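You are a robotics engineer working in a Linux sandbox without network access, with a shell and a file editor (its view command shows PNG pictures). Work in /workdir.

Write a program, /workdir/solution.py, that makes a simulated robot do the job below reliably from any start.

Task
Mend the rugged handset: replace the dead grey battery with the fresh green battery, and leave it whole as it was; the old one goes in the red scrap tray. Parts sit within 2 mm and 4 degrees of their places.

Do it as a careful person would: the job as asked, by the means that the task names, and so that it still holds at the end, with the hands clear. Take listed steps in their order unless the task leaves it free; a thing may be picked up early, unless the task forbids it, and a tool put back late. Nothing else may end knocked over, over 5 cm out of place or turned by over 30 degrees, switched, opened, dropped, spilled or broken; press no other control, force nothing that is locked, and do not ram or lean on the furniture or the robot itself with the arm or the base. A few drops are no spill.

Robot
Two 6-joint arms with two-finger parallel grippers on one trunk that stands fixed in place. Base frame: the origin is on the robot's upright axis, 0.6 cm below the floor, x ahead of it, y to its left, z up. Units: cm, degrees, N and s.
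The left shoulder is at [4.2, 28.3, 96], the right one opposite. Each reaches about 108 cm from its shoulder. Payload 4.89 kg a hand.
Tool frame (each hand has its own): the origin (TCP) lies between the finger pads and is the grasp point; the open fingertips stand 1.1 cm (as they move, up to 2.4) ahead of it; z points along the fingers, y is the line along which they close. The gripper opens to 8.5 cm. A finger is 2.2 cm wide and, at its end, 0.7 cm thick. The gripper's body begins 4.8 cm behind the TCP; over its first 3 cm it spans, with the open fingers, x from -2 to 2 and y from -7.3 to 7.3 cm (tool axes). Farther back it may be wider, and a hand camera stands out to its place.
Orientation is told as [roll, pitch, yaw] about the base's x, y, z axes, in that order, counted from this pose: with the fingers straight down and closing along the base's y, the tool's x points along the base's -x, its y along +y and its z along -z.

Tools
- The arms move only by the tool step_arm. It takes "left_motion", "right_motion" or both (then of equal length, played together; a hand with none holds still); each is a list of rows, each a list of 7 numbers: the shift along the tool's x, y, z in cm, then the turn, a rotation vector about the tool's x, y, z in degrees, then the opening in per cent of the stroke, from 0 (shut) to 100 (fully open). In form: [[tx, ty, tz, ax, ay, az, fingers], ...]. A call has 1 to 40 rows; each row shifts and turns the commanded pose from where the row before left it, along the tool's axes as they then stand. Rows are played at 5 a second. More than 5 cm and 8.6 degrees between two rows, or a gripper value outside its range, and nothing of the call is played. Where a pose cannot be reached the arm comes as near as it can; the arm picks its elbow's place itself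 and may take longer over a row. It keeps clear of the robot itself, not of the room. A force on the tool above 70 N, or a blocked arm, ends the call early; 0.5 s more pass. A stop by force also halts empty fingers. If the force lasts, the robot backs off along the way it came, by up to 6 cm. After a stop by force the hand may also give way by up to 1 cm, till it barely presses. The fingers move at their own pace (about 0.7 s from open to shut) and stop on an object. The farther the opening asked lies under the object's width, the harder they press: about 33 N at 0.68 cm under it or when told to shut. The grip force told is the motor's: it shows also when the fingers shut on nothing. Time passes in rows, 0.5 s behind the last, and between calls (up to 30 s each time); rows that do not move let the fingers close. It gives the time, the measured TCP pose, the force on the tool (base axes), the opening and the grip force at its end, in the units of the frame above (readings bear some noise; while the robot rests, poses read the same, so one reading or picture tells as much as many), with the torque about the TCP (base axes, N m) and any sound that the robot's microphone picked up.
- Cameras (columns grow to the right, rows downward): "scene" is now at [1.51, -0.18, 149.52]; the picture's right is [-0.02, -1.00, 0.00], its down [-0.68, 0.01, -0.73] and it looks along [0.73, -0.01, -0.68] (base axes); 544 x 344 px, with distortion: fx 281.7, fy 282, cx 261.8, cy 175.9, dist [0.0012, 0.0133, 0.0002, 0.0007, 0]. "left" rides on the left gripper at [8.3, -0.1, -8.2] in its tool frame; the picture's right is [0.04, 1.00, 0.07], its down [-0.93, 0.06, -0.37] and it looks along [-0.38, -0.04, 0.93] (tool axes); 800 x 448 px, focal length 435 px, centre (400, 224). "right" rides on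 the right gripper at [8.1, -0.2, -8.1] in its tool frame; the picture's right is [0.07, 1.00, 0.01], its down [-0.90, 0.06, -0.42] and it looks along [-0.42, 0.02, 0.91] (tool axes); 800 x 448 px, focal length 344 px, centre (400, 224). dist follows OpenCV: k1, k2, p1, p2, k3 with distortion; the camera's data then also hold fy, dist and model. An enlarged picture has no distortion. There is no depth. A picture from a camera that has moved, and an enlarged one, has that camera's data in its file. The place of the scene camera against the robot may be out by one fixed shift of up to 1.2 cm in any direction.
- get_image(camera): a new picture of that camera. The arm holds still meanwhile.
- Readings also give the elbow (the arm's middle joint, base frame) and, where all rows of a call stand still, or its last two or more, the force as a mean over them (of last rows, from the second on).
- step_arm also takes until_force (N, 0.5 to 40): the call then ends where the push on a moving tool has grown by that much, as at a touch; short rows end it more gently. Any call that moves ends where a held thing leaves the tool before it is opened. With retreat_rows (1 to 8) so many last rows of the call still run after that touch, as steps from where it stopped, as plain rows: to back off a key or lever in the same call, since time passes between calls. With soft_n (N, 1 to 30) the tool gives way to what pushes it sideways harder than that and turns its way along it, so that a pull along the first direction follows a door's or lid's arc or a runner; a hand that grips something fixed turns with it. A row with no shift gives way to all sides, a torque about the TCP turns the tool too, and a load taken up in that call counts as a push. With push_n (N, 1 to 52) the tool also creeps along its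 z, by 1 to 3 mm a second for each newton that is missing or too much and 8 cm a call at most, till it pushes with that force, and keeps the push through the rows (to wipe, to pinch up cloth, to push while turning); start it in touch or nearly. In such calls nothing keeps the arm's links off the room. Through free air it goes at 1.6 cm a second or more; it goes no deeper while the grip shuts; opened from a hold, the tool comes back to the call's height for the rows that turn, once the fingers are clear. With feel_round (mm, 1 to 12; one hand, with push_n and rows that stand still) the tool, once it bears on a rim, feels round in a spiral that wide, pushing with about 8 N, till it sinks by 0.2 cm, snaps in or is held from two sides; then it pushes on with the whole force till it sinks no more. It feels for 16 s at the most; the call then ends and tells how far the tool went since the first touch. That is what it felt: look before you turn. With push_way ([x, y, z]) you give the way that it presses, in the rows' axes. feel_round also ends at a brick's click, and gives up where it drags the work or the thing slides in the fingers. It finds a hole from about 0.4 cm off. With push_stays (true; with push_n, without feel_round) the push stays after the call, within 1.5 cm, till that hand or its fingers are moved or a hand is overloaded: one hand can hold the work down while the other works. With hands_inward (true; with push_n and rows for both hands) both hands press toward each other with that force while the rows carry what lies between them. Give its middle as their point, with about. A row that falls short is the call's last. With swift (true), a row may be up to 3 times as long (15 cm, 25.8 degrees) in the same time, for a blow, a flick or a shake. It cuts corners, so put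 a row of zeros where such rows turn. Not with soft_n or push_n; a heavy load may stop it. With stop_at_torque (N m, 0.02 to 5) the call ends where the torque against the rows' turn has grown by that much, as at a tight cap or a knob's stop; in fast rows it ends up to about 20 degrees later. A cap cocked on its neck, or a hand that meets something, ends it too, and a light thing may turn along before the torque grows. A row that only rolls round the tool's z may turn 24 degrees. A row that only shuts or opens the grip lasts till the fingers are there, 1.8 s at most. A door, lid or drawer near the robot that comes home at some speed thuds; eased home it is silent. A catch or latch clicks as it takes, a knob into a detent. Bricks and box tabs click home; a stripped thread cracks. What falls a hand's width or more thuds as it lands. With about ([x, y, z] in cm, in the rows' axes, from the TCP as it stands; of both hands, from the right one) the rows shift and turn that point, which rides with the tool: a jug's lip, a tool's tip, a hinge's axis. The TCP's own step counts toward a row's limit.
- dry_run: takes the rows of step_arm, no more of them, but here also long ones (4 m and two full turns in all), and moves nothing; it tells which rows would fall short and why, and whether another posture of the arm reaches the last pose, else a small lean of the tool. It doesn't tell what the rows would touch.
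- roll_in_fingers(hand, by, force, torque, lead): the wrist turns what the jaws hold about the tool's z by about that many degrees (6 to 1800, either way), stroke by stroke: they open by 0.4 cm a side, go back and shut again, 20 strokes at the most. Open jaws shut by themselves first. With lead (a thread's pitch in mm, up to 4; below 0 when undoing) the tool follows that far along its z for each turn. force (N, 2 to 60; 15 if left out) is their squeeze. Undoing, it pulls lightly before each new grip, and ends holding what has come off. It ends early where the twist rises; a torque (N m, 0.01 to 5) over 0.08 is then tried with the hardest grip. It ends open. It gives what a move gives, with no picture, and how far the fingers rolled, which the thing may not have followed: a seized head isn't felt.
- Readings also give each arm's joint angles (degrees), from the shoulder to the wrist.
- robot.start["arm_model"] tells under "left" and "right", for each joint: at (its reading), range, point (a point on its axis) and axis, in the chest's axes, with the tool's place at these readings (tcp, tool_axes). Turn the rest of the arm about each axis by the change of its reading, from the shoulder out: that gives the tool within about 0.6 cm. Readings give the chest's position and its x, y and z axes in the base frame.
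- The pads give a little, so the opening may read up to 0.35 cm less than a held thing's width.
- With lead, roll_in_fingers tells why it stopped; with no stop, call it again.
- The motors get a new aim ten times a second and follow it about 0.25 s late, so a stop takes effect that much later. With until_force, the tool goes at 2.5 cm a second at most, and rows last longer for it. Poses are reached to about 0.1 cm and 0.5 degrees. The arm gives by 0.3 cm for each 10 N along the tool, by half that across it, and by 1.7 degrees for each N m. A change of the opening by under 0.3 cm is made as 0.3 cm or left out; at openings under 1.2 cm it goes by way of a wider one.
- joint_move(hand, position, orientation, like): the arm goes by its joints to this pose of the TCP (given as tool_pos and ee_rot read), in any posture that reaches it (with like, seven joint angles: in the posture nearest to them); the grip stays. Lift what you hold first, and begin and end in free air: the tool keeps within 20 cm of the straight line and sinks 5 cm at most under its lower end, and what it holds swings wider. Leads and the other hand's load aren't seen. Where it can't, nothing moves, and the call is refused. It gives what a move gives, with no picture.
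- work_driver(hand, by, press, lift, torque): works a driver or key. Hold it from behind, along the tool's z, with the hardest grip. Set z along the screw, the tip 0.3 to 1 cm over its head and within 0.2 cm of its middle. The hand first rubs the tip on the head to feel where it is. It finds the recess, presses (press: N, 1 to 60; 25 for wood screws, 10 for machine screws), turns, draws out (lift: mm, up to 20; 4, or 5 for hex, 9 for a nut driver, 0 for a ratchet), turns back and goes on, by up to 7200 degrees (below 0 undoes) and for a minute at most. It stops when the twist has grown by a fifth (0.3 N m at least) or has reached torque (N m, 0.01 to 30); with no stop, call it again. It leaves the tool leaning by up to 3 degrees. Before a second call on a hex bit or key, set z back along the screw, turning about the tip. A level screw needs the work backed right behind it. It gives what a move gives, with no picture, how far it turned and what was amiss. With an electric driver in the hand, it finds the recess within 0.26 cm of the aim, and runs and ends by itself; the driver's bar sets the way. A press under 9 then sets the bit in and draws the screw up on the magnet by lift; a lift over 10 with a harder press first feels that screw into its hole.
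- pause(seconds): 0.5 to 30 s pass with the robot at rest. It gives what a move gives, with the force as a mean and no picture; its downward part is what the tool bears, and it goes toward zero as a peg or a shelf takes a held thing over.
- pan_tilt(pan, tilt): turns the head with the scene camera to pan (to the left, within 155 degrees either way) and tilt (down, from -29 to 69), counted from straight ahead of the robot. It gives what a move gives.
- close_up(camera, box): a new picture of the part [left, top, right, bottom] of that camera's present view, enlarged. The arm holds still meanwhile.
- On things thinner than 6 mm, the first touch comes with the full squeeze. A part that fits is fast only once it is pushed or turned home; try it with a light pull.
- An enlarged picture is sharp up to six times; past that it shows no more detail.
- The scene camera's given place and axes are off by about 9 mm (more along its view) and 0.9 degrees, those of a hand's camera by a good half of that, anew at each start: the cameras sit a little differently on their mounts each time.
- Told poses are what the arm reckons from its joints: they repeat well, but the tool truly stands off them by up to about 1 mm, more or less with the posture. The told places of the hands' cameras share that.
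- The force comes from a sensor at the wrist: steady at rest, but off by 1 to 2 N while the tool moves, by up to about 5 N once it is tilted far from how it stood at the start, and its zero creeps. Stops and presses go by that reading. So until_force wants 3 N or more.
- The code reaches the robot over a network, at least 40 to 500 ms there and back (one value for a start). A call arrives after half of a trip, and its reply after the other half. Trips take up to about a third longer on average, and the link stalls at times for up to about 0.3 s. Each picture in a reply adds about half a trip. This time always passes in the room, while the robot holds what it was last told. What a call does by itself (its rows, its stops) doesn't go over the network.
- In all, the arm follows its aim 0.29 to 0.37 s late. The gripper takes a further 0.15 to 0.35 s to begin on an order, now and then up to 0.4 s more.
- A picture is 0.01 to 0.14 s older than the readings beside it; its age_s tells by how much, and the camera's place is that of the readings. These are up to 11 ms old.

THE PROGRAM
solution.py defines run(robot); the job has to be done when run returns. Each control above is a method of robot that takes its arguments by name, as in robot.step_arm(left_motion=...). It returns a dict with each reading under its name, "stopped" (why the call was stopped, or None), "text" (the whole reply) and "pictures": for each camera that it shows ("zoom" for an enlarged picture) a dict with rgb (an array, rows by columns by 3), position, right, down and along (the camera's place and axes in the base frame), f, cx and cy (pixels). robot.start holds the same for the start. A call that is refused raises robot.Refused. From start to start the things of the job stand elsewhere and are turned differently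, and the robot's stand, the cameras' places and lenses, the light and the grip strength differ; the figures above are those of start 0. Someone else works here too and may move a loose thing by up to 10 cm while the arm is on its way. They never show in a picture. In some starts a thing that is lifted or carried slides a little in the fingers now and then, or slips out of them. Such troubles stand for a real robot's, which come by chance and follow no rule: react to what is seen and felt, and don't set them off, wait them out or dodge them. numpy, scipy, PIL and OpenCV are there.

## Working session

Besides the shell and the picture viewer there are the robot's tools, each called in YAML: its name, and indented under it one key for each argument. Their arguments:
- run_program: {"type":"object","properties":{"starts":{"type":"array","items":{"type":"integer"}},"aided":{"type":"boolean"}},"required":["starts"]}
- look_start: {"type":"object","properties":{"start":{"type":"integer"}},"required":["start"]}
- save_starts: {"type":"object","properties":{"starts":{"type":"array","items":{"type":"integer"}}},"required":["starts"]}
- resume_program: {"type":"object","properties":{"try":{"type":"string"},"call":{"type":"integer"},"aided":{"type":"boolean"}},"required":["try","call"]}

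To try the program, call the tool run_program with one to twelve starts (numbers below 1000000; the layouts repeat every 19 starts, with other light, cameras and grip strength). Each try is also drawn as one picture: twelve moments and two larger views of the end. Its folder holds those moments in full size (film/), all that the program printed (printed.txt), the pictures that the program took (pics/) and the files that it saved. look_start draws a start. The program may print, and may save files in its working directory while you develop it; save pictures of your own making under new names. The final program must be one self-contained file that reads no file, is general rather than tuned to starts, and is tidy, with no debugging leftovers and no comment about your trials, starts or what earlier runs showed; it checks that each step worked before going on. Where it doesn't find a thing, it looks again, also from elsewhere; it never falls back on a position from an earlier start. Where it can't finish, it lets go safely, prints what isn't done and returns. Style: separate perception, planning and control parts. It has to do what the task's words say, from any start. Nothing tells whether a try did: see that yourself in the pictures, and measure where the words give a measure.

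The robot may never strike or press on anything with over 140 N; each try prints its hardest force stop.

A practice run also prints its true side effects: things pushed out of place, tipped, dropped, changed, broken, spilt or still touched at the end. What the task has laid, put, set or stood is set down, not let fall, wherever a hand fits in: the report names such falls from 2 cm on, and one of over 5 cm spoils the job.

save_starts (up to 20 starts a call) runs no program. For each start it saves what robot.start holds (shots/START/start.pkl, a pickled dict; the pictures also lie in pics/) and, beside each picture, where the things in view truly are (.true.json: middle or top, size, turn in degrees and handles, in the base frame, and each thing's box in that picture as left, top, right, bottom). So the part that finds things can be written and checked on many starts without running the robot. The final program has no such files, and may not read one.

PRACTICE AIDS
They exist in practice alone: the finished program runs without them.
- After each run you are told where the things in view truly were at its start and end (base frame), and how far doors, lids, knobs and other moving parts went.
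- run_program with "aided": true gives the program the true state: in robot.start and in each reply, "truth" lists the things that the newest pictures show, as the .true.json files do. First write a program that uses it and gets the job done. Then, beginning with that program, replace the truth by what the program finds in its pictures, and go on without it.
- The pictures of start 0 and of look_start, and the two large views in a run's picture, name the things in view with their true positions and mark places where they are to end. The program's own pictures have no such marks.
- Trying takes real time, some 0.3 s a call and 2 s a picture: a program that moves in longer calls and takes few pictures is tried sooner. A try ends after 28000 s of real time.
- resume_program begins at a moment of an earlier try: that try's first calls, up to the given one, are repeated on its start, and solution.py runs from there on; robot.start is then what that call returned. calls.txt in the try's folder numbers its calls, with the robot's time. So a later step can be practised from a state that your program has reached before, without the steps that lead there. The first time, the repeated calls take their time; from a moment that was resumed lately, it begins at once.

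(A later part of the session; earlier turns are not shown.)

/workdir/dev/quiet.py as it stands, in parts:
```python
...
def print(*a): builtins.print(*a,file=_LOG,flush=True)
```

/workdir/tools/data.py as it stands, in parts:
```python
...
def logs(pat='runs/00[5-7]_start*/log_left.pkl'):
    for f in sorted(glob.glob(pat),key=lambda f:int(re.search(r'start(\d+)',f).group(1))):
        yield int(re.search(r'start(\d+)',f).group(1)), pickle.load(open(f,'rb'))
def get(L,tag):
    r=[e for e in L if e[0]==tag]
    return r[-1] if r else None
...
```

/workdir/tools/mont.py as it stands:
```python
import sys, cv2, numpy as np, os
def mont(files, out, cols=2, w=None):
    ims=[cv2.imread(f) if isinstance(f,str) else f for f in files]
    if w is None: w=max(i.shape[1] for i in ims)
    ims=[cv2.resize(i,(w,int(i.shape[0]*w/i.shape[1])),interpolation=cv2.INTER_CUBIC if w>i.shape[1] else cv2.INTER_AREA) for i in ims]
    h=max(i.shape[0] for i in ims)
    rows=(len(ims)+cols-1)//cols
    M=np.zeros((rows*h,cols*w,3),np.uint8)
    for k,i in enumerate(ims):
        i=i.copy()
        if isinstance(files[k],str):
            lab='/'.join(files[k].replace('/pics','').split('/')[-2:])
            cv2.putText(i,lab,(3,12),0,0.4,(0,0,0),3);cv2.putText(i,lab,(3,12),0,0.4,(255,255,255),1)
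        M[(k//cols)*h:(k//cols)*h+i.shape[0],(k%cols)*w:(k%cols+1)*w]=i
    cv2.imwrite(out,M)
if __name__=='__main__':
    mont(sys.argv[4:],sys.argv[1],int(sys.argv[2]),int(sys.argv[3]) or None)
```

```bash
cd /workdir && ls . src tools dev runs && cat src/00_head.py src/10_parts.py
```

```text
.:
data
dev
pics
runs
shots
solution.py
src
start0
tmp
tools

dev:
e1.py
e2.py
e3.py
e4.py
lib0.py
quiet.py

runs:
002_start0
003_start1
004_start1
005_start0
005_start2
006_start10
006_start11
006_start12
006_start13
006_start14
006_start3
006_start4
006_start5
006_start6
006_start7
006_start8
006_start9

src:
00_head.py
10_parts.py
20_perception.py

tools:
data.py
load.py
meas.py
mont.py
slides.py
t1.py
"""Replace the battery of a rugged handset that is clamped in a vice.

The cover is pulled off and laid on the mat, the dead battery is set down in the
scrap tray, the fresh one is laid in the bay, and the cover is snapped on again.

Lengths are in cm, angles in degrees and forces in N. A pose is a 4 x 4 matrix, in
the base frame unless its name says otherwise. A part's frame lies in its middle,
with x toward its window or contacts and z out of its printed face.
"""
from collections import namedtuple
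from itertools import product

import cv2
import numpy as np
from scipy.ndimage import gaussian_filter1d
from scipy.optimize import least_squares
from scipy.spatial.transform import Rotation


class Setback(Exception):
    """A step went wrong in a way that a new look and a new try may mend."""


class Stuck(Exception):
    """The job cannot be finished."""


# ======================================================================================
# Geometry
# ======================================================================================

UP = np.array([0.0, 0.0, 1.0])


def rigid(rotation=np.eye(3), place=(0.0, 0.0, 0.0)):
    pose = np.eye(4)
    pose[:3, :3], pose[:3, 3] = rotation, place
    return pose


def shift(x=0.0, y=0.0, z=0.0):
    return rigid(place=(x, y, z))


def spin(vector):
    """The rotation matrix of a rotation vector."""
    return cv2.Rodrigues(np.radians(np.asarray(vector, float)))[0]


def spin_vector(rotation):
    return Rotation.from_matrix(rotation[:3, :3]).as_rotvec(degrees=True)


def level(place, heading=0.0):
    """A pose with z up and x toward the heading."""
    return rigid(spin(UP * heading), place)


def nudged(pose, step):
    """The pose after a step (shift, then rotation vector) along its own axes."""
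    return pose @ rigid(spin(step[3:6]), step[:3])


def raised(pose, height):
    return shift(z=height) @ pose


def turned(pose, vector):
    """The pose turned about its own origin by a rotation vector in base axes."""
    return rigid(spin(vector) @ pose[:3, :3], pose[:3, 3])


def inverse(pose):
    back = pose[:3, :3].T
    return rigid(back, -back @ pose[:3, 3])


def mapped(pose, points):
    return np.asarray(points, float) @ pose[:3, :3].T + pose[:3, 3]


def unit(vectors):
    return vectors / (np.linalg.norm(vectors, axis=-1, keepdims=True) + 1e-12)


def wrapped(angle):
    return (angle + 180.0) % 360.0 - 180.0


def heading_of(pose):
    return np.degrees(np.arctan2(pose[1, 0], pose[0, 0]))


def angle_between(a, b):
    return np.degrees(np.arctan2(np.linalg.norm(np.cross(a, b)), np.dot(a, b)))


def swing(a, b):
    """The shortest rotation vector that turns direction a into b."""
    return unit(np.cross(a, b)) * angle_between(a, b)


def tilt_of(pose):
    return angle_between(pose[:3, 2], UP)


def apart(a, b):
    """The distance and the angle between two poses."""
    between = inverse(a) @ b
    return np.linalg.norm(between[:3, 3]), np.linalg.norm(spin_vector(between))


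def near(a, b, distance, angle):
    gap, turn = apart(a, b)
    return gap <= distance and turn <= angle


class Box(namedtuple("Box", "pose size")):
    def corners(self):
        return mapped(self.pose, np.array(list(product((-0.5, 0.5), repeat=3))) * self.size)

    def distances(self, points):
        """Signed distances of points from the box; below zero inside it."""
        over = np.abs(mapped(inverse(self.pose), points)) - np.asarray(self.size) / 2
        return np.linalg.norm(np.maximum(over, 0), axis=-1) + np.minimum(over.max(axis=-1), 0)


# ======================================================================================
# The parts, at their nominal size
# ======================================================================================

Mark = namedtuple("Mark", "outline colour crisp")
Edges = namedtuple("Edges", "points tangents outward contrast weight")


def oblong(x0, x1, y0, y1, radius=0.0):
    """The outline of a rectangle with rounded corners, anticlockwise."""
    centres = [(x1 - radius, y1 - radius), (x0 + radius, y1 - radius),
               (x0 + radius, y0 + radius), (x1 - radius, y0 + radius)]
    arc = np.linspace(0, np.pi / 2, 7 if radius else 1)
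    return np.array([(x + radius * np.cos(a), y + radius * np.sin(a))
                     for k, (x, y) in enumerate(centres) for a in arc + k * np.pi / 2])


def disc(x, y, radius):
    return oblong(x - radius, x + radius, y - radius, y + radius, radius)


def walk(outline, spacing):
    """Evenly spaced points of an outline, clear of its corners, and their tangents."""
    loop = np.vstack([outline, outline[:1]])
    run = np.r_[0, np.cumsum(np.linalg.norm(np.diff(loop, axis=0), axis=1) + 1e-9)]
    stations = np.arange(spacing / 2, run[-1], spacing)
    before, points, after = (
        np.column_stack([np.interp((stations + d) % run[-1], run, side) for side in loop.T])
        for d in (-0.05, 0.0, 0.05))
    smooth = np.linalg.norm(after - before, axis=1) > 0.0975
    return points[smooth], unit(after - before)[smooth]


class Part:
    """A slab with rounded corners and marks on its top face."""

    def __init__(self, name, size, corner, colour, marks, scale):
        self.name = name
        self.size = np.array(size) * scale
        self.length, self.width, self.height = self.size
        self.colour = np.array(colour, float)
        self.marks = [m._replace(outline=np.float32(m.outline) * scale) for m in marks]
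        self.outline = oblong(-self.length / 2, self.length / 2,
                              -self.width / 2, self.width / 2, corner * scale)
        self.rim = self._edges(*walk(self.outline, self.length / 36), (0, 0, 0), 0.6)
        self.print = Edges(*map(np.concatenate, zip(
            *(self._mark_edges(mark) for mark in self.marks if mark.crisp))))

    def colour_at(self, point):
        for mark in reversed(self.marks):
            if cv2.pointPolygonTest(np.float32(mark.outline), tuple(point), False) >= 0:
                return mark.colour
        return self.colour

    def _edges(self, points, tangents, contrast, weight):
        count = len(points)
        tangents = np.c_[tangents, np.zeros(count)]
        return Edges(np.c_[points, np.full(count, self.height / 2)], tangents,
                     np.cross(tangents, UP), np.broadcast_to(contrast, (count, 3)),
                     np.full(count, weight))

    def _mark_edges(self, mark):
        points, tangents = walk(mark.outline, self.length / 55)
        outward = tangents[:, ::-1] * (1, -1)
        inside, outside = (np.array([self.colour_at(p) for p in points + d * outward], float)
                           for d in (-0.03, 0.03))
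        shown = (inside == mark.colour).all(axis=1) & (inside != outside).any(axis=1)
        shown &= (np.abs(points) < self.size[:2] / 2 - 0.05).all(axis=1)
        return self._edges(points[shown], tangents[shown], unit(outside - inside)[shown], 1.0)

    def drawing(self, density):
        """The top face at so many pixels a cm; columns run along x and rows along y."""
        fine = 8
        shape = 2 * np.round((self.size[:2] / 2 - 0.15) * density - 0.5).astype(int) + 1
        canvas = np.full((shape[1] * fine, shape[0] * fine, 3), self.colour, np.float32)
        for mark in self.marks:
            pixels = (mark.outline * density + shape / 2) * fine - 0.5
            cv2.fillPoly(canvas, [np.round(pixels).astype(np.int32)], mark.colour)
        small = cv2.resize(canvas, tuple(shape), interpolation=cv2.INTER_AREA)
        return cv2.GaussianBlur(small, (0, 0), 0.6)


def make_cover(scale):
    dark = (45, 45, 45)
    marks = [Mark(oblong(x - 0.14, x + 0.14, -2.0, 2.0, 0.13), dark, True)
             for x in np.linspace(-5.2, -0.4, 7)]
    marks.append(Mark(oblong(3.7, 5.5, -0.9, 0.9), dark, True))
    return Part("cover", (13.2, 5.6, 1.2), 1.1, (205, 155, 35), marks, scale)


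def make_battery(name, body, ink, blemishes, scale):
    def lettering(share, *bounds):
        return Mark(oblong(*bounds), tuple(np.add(body, share * np.subtract(ink, body))), False)

    marks = [lettering(0.65, -1.95, 0.71, 0.77, 1.45), lettering(0.4, -2.55, 1.32, 0.08, 0.33),
             lettering(0.25, -1.97, 0.74, -0.47, -0.27), *blemishes,
             Mark([(1.4, 0.5), (1.4, -0.5), (2.2, 0.0)], ink, True),
             Mark(oblong(2.36, 2.92, -1.9, 1.9), (40, 40, 42), True)]
    marks += [Mark(oblong(2.59, 3.0, y - 0.13, y + 0.13), (165, 130, 55), True)
              for y in (0.6, 1.0, 1.4)]
    return Part(name, (6.0, 4.0, 0.95), 0.2, body, marks, scale)


def make_fresh_battery(scale):
    return make_battery("fresh battery", (50, 140, 70), (220, 220, 220), [], scale)


def make_dead_battery(scale):
    stain = (150, 105, 55)
    blemishes = [Mark(disc(-1.1, -0.9, 0.8), stain, True), Mark(disc(-1.8, -0.4, 0.6), stain, True),
                 Mark(oblong(-0.64, 1.22, -1.63, -0.75), (165, 75, 70), False)]
    return make_battery("dead battery", (140, 140, 140), (45, 45, 45), blemishes, scale)


# In the frame of the fitted cover: the middle of the battery, the height of the mat, and the
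# vice with the open handset as blocks (x from, x to, half width, top).
BAY_MIDDLE = (-1.2, 0.0, -0.125)
MAT_LEVEL = -3.8
VICE_BLOCKS = [(-10.2, 10.2, 4.2, -2.8), (-8.4, 8.4, 2.4, -0.8), (8.4, 11.6, 0.8, -0.8),
               (-6.6, 6.6, 2.8, -0.6), (3.8, 5.4, 0.8, 0.6), (-6.3, -3.0, 2.5, -0.3),
               (0.5, 6.3, 2.5, -0.3)]
TRAY_HEIGHT, TRAY_FLOOR, TRAY_WALL = 2.5, 0.35, 0.35
```

```bash
cd /workdir && cat src/20_perception.py && cat tools/load.py tools/data.py tools/t1.py
```

```text
# ======================================================================================
# Perception
# ======================================================================================

Fit = namedtuple("Fit", "pose support")
Sighted = namedtuple("Sighted", "points pixels normals weight offsets found share")

# How far a fit may stray from its guess: along the part's x, y, z and about them.
ANY_POSE = (3.0, 3.0, 3.0, 30.0, 30.0, 30.0)
LEVEL_POSE = (3.0, 3.0, 3.0, 1e-4, 1e-4, 30.0)
RESTING_POSE = (3.0, 3.0, 1e-5, 1e-4, 1e-4, 30.0)


def camera_pose(picture):
    axes = np.column_stack([picture[axis] for axis in ("right", "down", "along")])
    return rigid(Rotation.from_matrix(axes).as_matrix(), picture["position"])


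class View:
    """A picture with the pose of its camera."""

    def __init__(self, picture, pose):
        self.rgb = np.float32(picture["rgb"])
        self.shape = np.array(self.rgb.shape[1::-1])
        self.focal = picture["f"]
        self.centre = np.array([picture["cx"], picture["cy"]])
        self.pose = pose

    def project(self, points):
        local = mapped(inverse(self.pose), points)
        return self.centre + self.focal * local[..., :2] / np.maximum(local[..., 2:], 0.1)

    def shows(self, pixels, border=0.0):
        return ((pixels >= border) & (pixels <= self.shape - 1 - border)).all(axis=-1)

    def density(self, point):
        """Pixels a cm at that point."""
        return self.focal / max((point - self.pose[:3, 3]) @ self.pose[:3, 2], 1.0)

    def at_height(self, pixels, height):
        """Where the pixels' rays meet a level plane."""
        flat = (np.asarray(pixels, float) - self.centre) / self.focal
        rays = flat @ self.pose[:3, :2].T + self.pose[:3, 2]
        return self.pose[:3, 3] + rays * (height - self.pose[2, 3]) / np.minimum(rays[..., 2:], -0.05)

    def flattened(self, image, plane, half, density):
        """The image as it lies on a plane's x and y, `half` pixels to each side of its origin."""
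        local = inverse(self.pose) @ plane @ shift(-half / density, -half / density)
        lens = np.array([[self.focal, 0, self.centre[0]], [0, self.focal, self.centre[1]], [0, 0, 1]])
        warp = lens @ (local[:3, [0, 1, 3]] / (density, density, 1))
        return cv2.warpPerspective(image, warp, (2 * half + 1, 2 * half + 1),
                                   flags=cv2.INTER_LINEAR | cv2.WARP_INVERSE_MAP)


def tint(rgb):
    """Colour without brightness."""
    return (rgb + 4) / (rgb.sum(axis=-1, keepdims=True) + 12)


def match_print(view, part, plane, radius, count=1):
    """The likeliest poses of a part that lies in a plane, by its print: [(score, pose), ...]."""
    density = 30 / part.length if part.length < 9 else 52 / part.length
    face = plane @ shift(z=part.height / 2)
    drawing = part.drawing(density)
    rows, columns = drawing.shape[:2]
    wanted = tint(drawing.mean(axis=(0, 1)))
    blurred = cv2.GaussianBlur(view.rgb, (0, 0), max(0.3, 0.4 * view.density(face[:3, 3]) / density))
    half = int((radius + part.length / 2) * density) + 1
    found = []
    for heading in np.arange(0, 360, 60 / part.length):
        turn = level((0, 0, 0), heading)
        flat = view.flattened(blurred, face @ turn, half, density)
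        mean = cv2.blur(flat, (columns, rows))[rows // 2:-(rows // 2), columns // 2:-(columns // 2)]
        score = cv2.matchTemplate(flat, drawing, cv2.TM_CCOEFF_NORMED)
        score -= np.maximum(np.abs(tint(mean) - wanted).sum(axis=2) - 0.2, 0)
        score[mean.sum(axis=2) < 20] = 0
        for _ in range(count):
            _, best, _, (u, v) = cv2.minMaxLoc(score)
            place = (np.array([u + columns // 2, v + rows // 2]) - half) / density
            found.append((best, plane @ turn @ shift(*place)))
            cv2.circle(score, (u, v), rows // 2, 0, -1)
    kept = []
    for score, pose in sorted(found, key=lambda item: -item[0]):
        if len(kept) < count and not any(near(pose, other, 2.0, 30) for _, other in kept):
            kept.append((score, pose))
    return kept


def visible_edges(part, eye):
    """The part's silhouette and print, as seen from a point of its own frame."""
    rim = part.rim
    facing = np.einsum("ij,ij->i", eye - rim.points, rim.outward) > 0
    sides = []
    for side in (1, -1):
        chosen = facing != (side * eye[2] > part.height / 2)
        ring = rim._replace(points=rim.points * (1, 1, side * (1 - 0.12 / part.height)))
        sides.append([field[chosen] for field in ring])
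    if unit(eye)[2] > 0.25:
        sides.append(part.print)
    return Edges(*map(np.concatenate, zip(*sides)))


def find_edges(view, part, pose, reach):
    """Search the picture across each edge of the part, up to `reach` to either side."""
    edges = visible_edges(part, mapped(inverse(pose), view.pose[:3, 3]))
    density = view.density(pose[:3, 3])
    span = max(reach * density, 2.0)
    shown = view.shows(view.project(mapped(pose, edges.points)), span + 2)
    if shown.sum() < 20:
        return None
    edges = Edges(*(field[shown] for field in edges))
    pixels, ahead, outside = (view.project(mapped(pose, edges.points + 0.01 * way))
                              for way in (0, edges.tangents, edges.outward))
    along = unit(ahead - pixels)
    normals = along[:, ::-1] * (1, -1)
    normals *= np.where(np.einsum("ij,ij->i", normals, outside - pixels) < 0, -1, 1)[:, None]

    steps = np.arange(-np.ceil(span) - 3, np.ceil(span) + 3.1, 0.5)
    lanes = np.linspace(-1, 1, 3) * max(1.0, 0.03 * density)
    grid = pixels[:, None] + normals[:, None] * steps[:, None]
    profile = np.mean([cv2.remap(view.rgb, np.float32(grid + along[:, None] * lane), None,
                                 cv2.INTER_LINEAR, borderMode=cv2.BORDER_REPLICATE)
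                       for lane in lanes], axis=0)
    slope = 2 * gaussian_filter1d(profile, 1.8, axis=1, order=1, mode="nearest")
    response = np.where(edges.contrast.any(axis=1)[:, None],
                        np.einsum("ijk,ik->ij", slope, edges.contrast), np.linalg.norm(slope, axis=2))
    floor = 1.2 + 0.012 * np.linalg.norm(profile, axis=2)
    peaks = (response >= np.roll(response, 1, 1)) & (response > np.roll(response, -1, 1))
    peaks &= (response > floor) & (np.abs(steps) <= span)
    merit = np.where(peaks, np.sqrt(np.abs(response)) * np.exp(-0.7 * (steps / span) ** 2), 0)
    best = np.clip(merit.argmax(axis=1), 1, len(steps) - 2)
    low, top, high = (response[np.arange(len(best)), best + d] for d in (-1, 0, 1))
    offsets = steps[best] + 0.25 * np.clip((high - low) / (2 * top - low - high + 1e-6), -1, 1)
    found = peaks.any(axis=1)
    return Sighted(edges.points, pixels + normals * offsets[:, None], normals / density,
                   edges.weight * found, offsets / density, found, shown.mean())


def misfit(view, sighted, pose, growth=1.0):
    """How far the part's edges lie from those found in the picture."""
    pixels = view.project(mapped(pose, sighted.points * growth))
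    return np.einsum("ij,ij->i", pixels - sighted.pixels, sighted.normals)


def solve(errors, start, weight, spread, leeway):
    """Robust Gauss-Newton steps on `errors`, with a pull toward zero set by `leeway`."""
    state = np.array(start, float)
    for _ in range(4):
        error = errors(state)
        slopes = np.column_stack([(errors(state + step) - error) / 1e-4
                                  for step in np.eye(len(state)) * 1e-4])
        trust = weight / (1 + (error / spread) ** 2) / 0.1 ** 2
        pull = 1 / np.square(leeway)
        state -= np.linalg.solve(slopes.T * trust @ slopes + np.diag(pull),
                                 slopes.T * trust @ error + pull * state)
    return state


def refine(views, part, guess, leeway, reaches=(0.3, 0.2, 0.12, 0.07)):
    """Draw a guessed pose onto the edges in the views; support is the share that lie on one."""
    step = np.zeros(6)
    for reach in reaches:
        pairs = [(view, find_edges(view, part, nudged(guess, step), reach)) for view in views]
        pairs = [(view, sighted) for view, sighted in pairs if sighted]
        if not pairs:
            return Fit(guess, 0.0)

        def errors(state):
            return np.concatenate([misfit(*pair, nudged(guess, state)) for pair in pairs])

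        step = solve(errors, step, np.concatenate([s.weight for _, s in pairs]), reach / 4, leeway)
    pose = nudged(guess, step)
    shares = [np.mean(sighted.found & (np.abs(misfit(view, sighted, pose))
                                       < max(0.03, 0.7 / view.density(pose[:3, 3]))))
              * min(1.0, 2 * sighted.share) for view, sighted in pairs]
    return Fit(pose, float(np.mean(shares)))


def best_fit(fits):
    return max(fits, key=lambda fit: fit.support, default=Fit(np.eye(4), 0.0))


def calibrate(views, part, poses):
    """From one hand's views of a level part, each with the pose that it shows there:
    the correction of the camera's mount, the part's true pose, and its size against the model."""
    pairs = [(view, find_edges(view, part, pose, 0.07)) for view, pose in zip(views, poses)]
    guess = level(poses[-1][:3, 3], heading_of(poses[-1]))

    def errors(state):
        undo, pose = inverse(nudged(np.eye(4), state[:6])), nudged(guess, state[6:12])
        return np.concatenate([misfit(view, sighted, view.pose @ undo @ inverse(view.pose) @ pose,
                                      1 + state[12]) for view, sighted in pairs])

    leeway = (0.2, 0.2, 0.2, 0.2, 0.2, 0.2, *LEVEL_POSE, 0.1)
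    weight = np.concatenate([sighted.weight for _, sighted in pairs])
    state = np.zeros(13)
    for spread in (5.0, 0.3, 0.05):
        state = solve(errors, state, weight, spread, leeway)
    return nudged(np.eye(4), state[:6]), nudged(guess, state[6:12]), 1 + state[12]


import glob,sys,time
sys.path.insert(0,'/workdir/tools')
from data import *
from mont import mont
for _f in sorted(glob.glob('/workdir/src/*.py')): exec(compile(open(_f).read(),_f,'exec'))
np.set_printoptions(precision=2,suppress=True,linewidth=170)
def V(e,corr=np.eye(4)): return View(e[2],camera_pose(e[2])@corr)
def TP(t): return level(t['centre'],t['yaw'])
def overlay(view,part,pose,crop=True):
    im=view.rgb[:,:,::-1].astype('u1').copy()
    e=visible_edges(part,mapped(inverse(pose),view.pose[:3,3])); px=view.project(mapped(pose,e.points))
    k=2; im=cv2.resize(im,None,fx=k,fy=k)
    for p in px: cv2.circle(im,tuple(int(v) for v in (p+.5)*k),1,(255,0,255),-1)
    if crop:
        c=((px.max(0)+px.min(0))/2*k).astype(int); h=int((px.max(0)-px.min(0)).max()*k*.7)
        im=cv2.getRectSubPix(im,(2*h,2*h),tuple(map(float,np.clip(c,0,view.shape*k-1))))
    return im
import pickle,glob,re,numpy as np
def logs(pat='runs/00[5-7]_start*/log_left.pkl'):
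    for f in sorted(glob.glob(pat),key=lambda f:int(re.search(r'start(\d+)',f).group(1))):
        yield int(re.search(r'start(\d+)',f).group(1)), pickle.load(open(f,'rb'))
def get(L,tag):
    r=[e for e in L if e[0]==tag]
    return r[-1] if r else None
def tr(e,name):
    for t in e[3] or []:
        if name in t['name']: return t
exec(open('tools/load.py').read())
out={}
for n,L in logs():
    t0=time.time()
    c=tr(get(L,'v4'),'cover'); T=TP(c); cov=make_cover(1.0)
    views=[V(get(L,t)) for t in ('v0','v1','v2','v3','v4')]
    poses=[];sup=[]
    g=level(T[:3,3]+[1,-1,0.5])
    for v in views:
        cand=[m for dz in (-1.5,0,1.5) for m in match_print(v,cov,raised(g,dz),3)]
        sc,p=max(cand,key=lambda m:m[0])
        f=refine([v],cov,p,ANY_POSE); poses.append(f.pose); sup.append((round(sc,2),round(f.support,2)))
    corr,pose,s=calibrate(views,cov,poses)
    top=get(L,'touch')[1]['left_tool_pos'][2]-2.4
    dz=top-.6*s-pose[2,3]
    corr=inverse(views[-1].pose)@shift(z=dz)@views[-1].pose@corr; pose=raised(pose,dz)
    w=get(L,'cg')[1]['left_gripper_width']
    print(n,sup,'corr',corr[:3,3],spin_vector(corr),'err',pose[:3,3]-T[:3,3],'%.1f'%wrapped(heading_of(pose)-c['yaw']),'s %.3f %.3f %.3f'%(s,c['size'][0]/13.2,w/5.6),'%.1fs'%(time.time()-t0))
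    out[n]=(corr,pose,s)
pickle.dump(out,open('tmp/cal.pkl','wb'))
```

```bash
cd /workdir && cat dev/lib0.py dev/e3.py dev/quiet.py tools/mont.py
```

```text
import numpy as np, cv2, pickle
from scipy.spatial.transform import Rotation as Rot
np.set_printoptions(precision=3, suppress=True, linewidth=160)
R0=np.diag([-1.,1,-1])
def Rz(a): return Rot.from_euler('z',a,degrees=True).as_matrix()
def down(yaw): return Rz(yaw)@R0
def tip(w): 
    return 1.1+ (np.sqrt(5.715**2-(w/2-0.49)**2)-4.30)*0.92
class Arm:
    def __init__(s,robot,hand):
        s.r=robot;s.h=hand;s.last=robot.start;s.g=100;s.log=[]
        if hand+'_tool_pos' not in s.last: s.last=robot.pause(seconds=0.5)
        s.cp,s.cR=s.p,s.R
    @property
    def p(s): return np.array(s.last[s.h+'_tool_pos'])
    @property
    def R(s): return Rot.from_euler('xyz',s.last[s.h+'_ee_rot'],degrees=True).as_matrix()@R0
    def show(s,tag=''):
        l=s.last;h=s.h
        known=('time','left_','right_','chest','head','left joints','right joints')
        extra=[x for x in l['text'].split('\n') if not x.startswith(known)]
        print(tag,l['time'],l[h+'_tool_pos'],l[h+'_ee_rot'],'err',np.round(s.p-s.cp,2),'F',l[h+'_force'],'T',l[h+'_wrist_torque'],'w',l[h+'_gripper_width'],l[h+'_grasp_force'],[e[:60] for e in extra])
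    def rows(s,rows,tag='',**k):
        s.last=s.r.step_arm(**{s.h+'_motion':[list(map(float,r)) for r in rows]},**k)
        p0=s.cp.copy()
        for r in rows:
            s.cp=s.cp+s.cR@np.array(r[:3]); s.cR=s.cR@Rot.from_rotvec(r[3:6],degrees=True).as_matrix()
        if s.last['stopped']:
            d=s.cp-p0; d/=np.linalg.norm(d)+1e-9; s.cp=p0+d*((s.p-p0)@d)
        s.show(tag); return s.last
    def go(s,p,R=None,step=4.,rstep=8.,hold=0,tag='go',**k):
        R=s.cR if R is None else R
        p0,Ra=s.cp,s.cR; d=np.array(p,float)-p0
        rv=Rot.from_matrix(Ra.T@R).as_rotvec(degrees=True)
        n=int(max(1,np.ceil(np.linalg.norm(d)/step),np.ceil(np.linalg.norm(rv)/rstep)))
        rows=[];Rc=Ra
        for i in range(n):
            rows.append([*(Rc.T@d/n),*(rv/n),s.g]); Rc=Rc@Rot.from_rotvec(rv/n,degrees=True).as_matrix()
        rows+=[[0]*6+[s.g]]*hold
        return s.rows(rows,tag,**k)
    def grip(s,w,n=2):
        s.g=float(np.clip(w/8.5*100,0,100)); return s.rows([[0]*6+[s.g]]*n,'grip')
    def pause(s,t=0.5):
        s.last=s.r.pause(seconds=t); s.show('pause')
    def pic(s,tag='',cam=None):
        r=s.r.get_image(camera=cam or s.h)
        if s.h+'_tool_pos' in r: s.last=r
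        P=r['pictures'][cam or s.h]
        s.log.append((tag,{k:v for k,v in s.last.items() if k!='pictures'},P,r.get('truth')))
        return r
    def zoom(s,box,tag='',cam=None):
        r=s.r.close_up(camera=cam or s.h,box=box)
        s.log.append((tag,{k:v for k,v in s.last.items() if k!='pictures'},r['pictures']['zoom'],r.get('truth')))
        return r
    def save(s): pickle.dump(s.log,open('log_%s.pkl'%s.h,'wb'))
def thing(r,name):
    for t in r['truth']:
        if t['name']==name: return t
NAMES={'c':'yellow battery cover','f':'fresh green battery','d':'dead grey battery','t':'red scrap tray'}
class Arm2(Arm):
    known={}
    def show(s,tag=''):
        Arm.show(s,tag); s.note(s.last)
    def note(s,r):
        for k,n in NAMES.items():
            t=thing(r,n)
            if t:
                o=s.known.get(k); s.known[k]=t
                if o is None or o['centre']!=t['centre'] or o['yaw']!=t['yaw'] or o['tilt']!=t['tilt']:
                    print('      ',k,t['centre'],t['yaw'],t['tilt'],'rel',s.R.T@(np.array(t['centre'])-s.p))
    def pic(s,tag='',cam=None):
        r=Arm.pic(s,tag,cam); print('pic',tag); s.note(r); return r
    def zoom(s,box,tag='',cam=None):
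        r=Arm.zoom(s,box,tag,cam); print('zoom',tag); s.note(r); return r
    def turn(s,p,yaw,**k):
        y0=np.degrees(np.arctan2(-s.cR[1,0],-s.cR[0,0]))
        j7=s.last[s.h+'_joint angles'][6]
        d=np.array(p[:2])-[6,42]; phi=np.degrees(np.arctan2(d[1],d[0])+np.arcsin(13.4/np.linalg.norm(d)))
        tj=(-phi+yaw+180)%360-180
        dy=(yaw-y0+180)%360-180
        dy+=360*round((tj-j7-dy)/360)
        if abs(dy)>170: s.go((s.cp+p)/2,down(y0+dy/2),**k)
        s.go(p,down(yaw),**k); print('   j7',tj,s.last[s.h+'_joint angles'])
def run(robot):
    a=Arm2(robot,'left'); b=Arm(robot,'right')
    try: job(robot,a,b)
    finally: a.save()
def job(robot,a,b):
    a.note(robot.start); K=a.known
    b.go([*b.p[:2],116]); b.go([30,-46,118]); a.go([*a.p[:2],116]); a.go([30,46,118])
    P=a.pic('scene',cam='scene')['pictures']['scene']
    c=K['c']; C=np.array(c['centre']); s=c['size'][0]/13.2; top=C[2]+.6*s; bot=top-1.2*s; W=5.6*s; z0=K['f']['foot_top_z'][0]
    u=Rz(c['yaw'])[:,0]; v=Rz(c['yaw'])[:,1]
    def szoom(X,half,tag):
        d=X-P['position']; z=d@P['along']; x=P['cx']+P['f']*(d@P['right'])/z; y=P['cy']+P['f']*(d@P['down'])/z; h=half*P['f']/z
        a.zoom([int(x-h),int(y-h*.632),int(x+h),int(y+h*.632)],tag,cam='scene')
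    szoom(C,45,'s_all'); szoom(C-u*16-v*2,25,'s_l'); szoom(C+u*14-v*2,25,'s_r'); szoom(np.array(K['f']['centre']),14,'s_f')
    yaw=c['yaw']+180; R=down(yaw)
    def view(X,yaw,h,tag):
        Rv=down(yaw); p=np.array([X[0],X[1],X[2]+h])-Rv[:,0]*(8.2-(h+8.2)*.42)
        a.turn(p,yaw,hold=1); a.pic(tag)
    Ct=np.array([C[0],C[1],top])
    view(Ct,yaw-90,24,'v0'); view(Ct,yaw-150,9,'v1'); view(Ct,yaw-70,8,'v2'); view(Ct,yaw,16,'v3'); view(Ct,yaw,7,'v4')
    a.grip(0); a.go([C[0],C[1],top+3.4]); a.go([C[0],C[1],top+1.4],step=.1,until_force=4,tag='touch'); a.pic('touch')
    a.go([C[0],C[1],top+4]); a.grip(W+1.5)
    zc=bot+0.2+tip(W)
    a.go([C[0],C[1],zc],R,step=1,until_force=8)
    a.grip(0,2); a.pic('cg')
    for i in range(10):
        r=a.rows([[0,0,-0.2,0,0,0,0]],'pull')
        if 'pop' in r['text']: break
    zcarry=top+1.5+2.5
    a.go([*a.cp[:2],zcarry],step=1); a.pic('ch')
    F=np.array(K['f']['centre'])
    spots=[C-v*9.5+u*3,C-v*9.5-u*8,C-u*18-v*2]
    if C[0]<46: spots=[C-u*18+v*0,C+v*10,C+v*10-u*8]
    S=[p for p in spots if np.linalg.norm((p-F)[:2])>12]; S=S[0] if S else spots[-1]
    a.go([S[0],S[1],zcarry],R,step=2); a.pic('ch2')
    a.go([S[0],S[1],z0+3.2],R,step=1)
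    a.go([S[0],S[1],z0+1],R,step=.15,until_force=5)
    a.grip(W+2); a.go([S[0],S[1],zcarry+2]); a.pic('cm')
    B=C-u*1.15*s
    zb=bot+0.3+tip(4*s)
    view(B,yaw,6,'d0'); a.grip(4*s+1.3); a.go([B[0],B[1],zb+2])
    a.go([B[0],B[1],zb],R,step=.3,until_force=6)
    a.grip(0,2); a.pic('dg')
    a.go([B[0],B[1],zcarry],step=1); a.pic('dh'); szoom(C+u*14-v*2,25,'s_r2')
    T=np.array(K['t']['centre']); d=T-[6,42,T[2]]; n=np.linalg.norm(d)
    Rt=Rot.from_rotvec(np.cross(d/n,[0,0,1])*max(0,n-89)/24).as_matrix()@down(K['t']['yaw']+180)
    a.go([T[0],T[1],zcarry],Rt,step=2); a.pic('dt')
    T=np.array(K['t']['centre']); a.go([T[0],T[1],zcarry],step=2)
    a.go([T[0],T[1],z0+4],step=1,until_force=5)
    a.go([T[0],T[1],z0+2],step=.15,until_force=5)
    a.grip(4*s+1.2); a.go([T[0],T[1],zcarry+4]); a.pic('tray')
    for i in range(3):
        f=K['f']; F=np.array(f['centre']); view(F,f['yaw']+180,12,'f0'); a.grip(4*s+2)
        if K['f']['centre']!=f['centre']: continue
        a.go([F[0],F[1],z0+5]); a.pic('f1')
        if K['f']['centre']!=f['centre']: a.go([F[0],F[1],z0+12]); continue
        a.go([F[0],F[1],z0+.3+tip(4*s)],step=.4,until_force=6); break
    a.grip(0,2); a.pic('fg')
    a.go([F[0],F[1],zcarry],step=1); a.pic('fh')
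    a.turn(np.array([B[0],B[1],zcarry]),yaw,step=2)
    a.go([B[0],B[1],zb+1.2],R,step=1,hold=1); a.pic('f4')
    e=B-np.array(K['f']['centre']); e[2]=0
    if np.linalg.norm(e)>2 or a.last['left_gripper_width']<1: return
    a.go(a.cp+e)
    a.go(a.cp-[0,0,2],R,step=.1,until_force=8); a.pic('f5')
    a.grip(4*s+1); a.go(a.cp+[0,0,3]); view(B,yaw,6,'f6')
    c2=K['c']; S=np.array(c2['centre']); view(S,c2['yaw']+180,10,'c0');  a.grip(W+2)
    c2=K['c']; S=np.array(c2['centre']); a.go([S[0],S[1],z0+9],down(c2['yaw']+180))
    a.go([S[0],S[1],z0+.25+tip(W)],step=.5,until_force=6); a.grip(0,2); a.pic('c1')
    a.go([S[0],S[1],zcarry],step=1)
    a.go([C[0],C[1],zcarry],R,step=2)
    a.go([C[0],C[1],zc+1.7],R,step=1,hold=1); a.pic('c2')
    e=C-np.array(K['c']['centre']); e[2]=0
    if np.linalg.norm(e)>2 or a.last['left_gripper_width']<1: return
    a.go(a.cp+e)
    a.go(a.cp-[0,0,2.5],R,step=.1,until_force=6); a.pic('c3')
    for i in range(10):
        r=a.rows([[0,0,0.2,0,0,0,0]],'push')
        if 'snap' in r['text']: break
    a.go(a.p)
    a.grip(W+2); a.go(a.cp+[0,0,4]); view(Ct,yaw,7,'c4')
import builtins
_LOG=open('debug.txt','w')
def print(*a): builtins.print(*a,file=_LOG,flush=True)
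import sys, cv2, numpy as np, os
def mont(files, out, cols=2, w=None):
    ims=[cv2.imread(f) if isinstance(f,str) else f for f in files]
    if w is None: w=max(i.shape[1] for i in ims)
    ims=[cv2.resize(i,(w,int(i.shape[0]*w/i.shape[1])),interpolation=cv2.INTER_CUBIC if w>i.shape[1] else cv2.INTER_AREA) for i in ims]
    h=max(i.shape[0] for i in ims)
    rows=(len(ims)+cols-1)//cols
    M=np.zeros((rows*h,cols*w,3),np.uint8)
    for k,i in enumerate(ims):
        i=i.copy()
        if isinstance(files[k],str):
            lab='/'.join(files[k].replace('/pics','').split('/')[-2:])
            cv2.putText(i,lab,(3,12),0,0.4,(0,0,0),3);cv2.putText(i,lab,(3,12),0,0.4,(255,255,255),1)
        M[(k//cols)*h:(k//cols)*h+i.shape[0],(k%cols)*w:(k%cols+1)*w]=i
    cv2.imwrite(out,M)
if __name__=='__main__':
    mont(sys.argv[4:],sys.argv[1],int(sys.argv[2]),int(sys.argv[3]) or None)
```

```bash
cd /workdir && cat > tmp/m1.py <<'E'
exec(open('tools/load.py').read())
ims=[]
for n,L in logs():
    e=get(L,'s_all'); im=np.ascontiguousarray(e[2]['rgb'][:,:,::-1]); cv2.putText(im,str(n),(5,25),0,0.8,(0,0,255),2); ims.append(im); print(n,im.shape)
mont(ims[:12],'tmp/a.png',3,640)
E
python3 tmp/m1.py; ls shots/0 shots/0/pics; cat shots/0/pics/*scene.true.json | head -80
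```

```text
0 (346, 544, 3)
2 (346, 544, 3)
3 (346, 544, 3)
4 (346, 544, 3)
5 (346, 544, 3)
6 (346, 544, 3)
7 (346, 544, 3)
8 (346, 544, 3)
9 (346, 544, 3)
10 (346, 544, 3)
11 (346, 544, 3)
12 (346, 544, 3)
13 (346, 544, 3)
14 (346, 544, 3)
shots/0:
pics
start.pkl

shots/0/pics:
000_left.json
000_left.png
000_left.true.json
000_right.json
000_right.png
000_right.true.json
000_scene.json
000_scene.png
000_scene.true.json
{"time_s": 0.0, "things": [{"name": "fresh green battery", "centre": [71.6, 4.0, 75.0], "size": [5.5, 3.7, 0.9], "yaw": 88.0, "tilt": 0, "foot_top_z": [74.6, 75.5], "box": [235, 192, 250, 201]}, {"name": "yellow battery cover", "centre": [84.3, 9.4, 78.1], "size": [12.2, 5.2, 1.1], "yaw": -76.0, "tilt": 0, "foot_top_z": [77.6, 78.7], "box": [213, 159, 246, 174]}, {"name": "cell tray", "top": [86.3, -7.8, 75.0], "size": [8.9, 12.2], "yaw": -82.0}, {"name": "blue lead", "centre": [68.1, 40.2, 74.8], "corners": [[59.6, 39.0, 74.8], [61.1, 35.9, 74.8], [79.8, 42.4, 75.2], [74.3, 46.2, 75.3]], "top_z": 75.3, "box": [126, 180, 148, 225]}, {"name": "red scrap tray", "centre": [86.3, -7.8, 75.9], "size": [9.5, 12.8, 2.6], "yaw": -82.0, "tilt": 0, "foot_top_z": [74.6, 77.2], "box": [259, 154, 288, 182]}]}
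```

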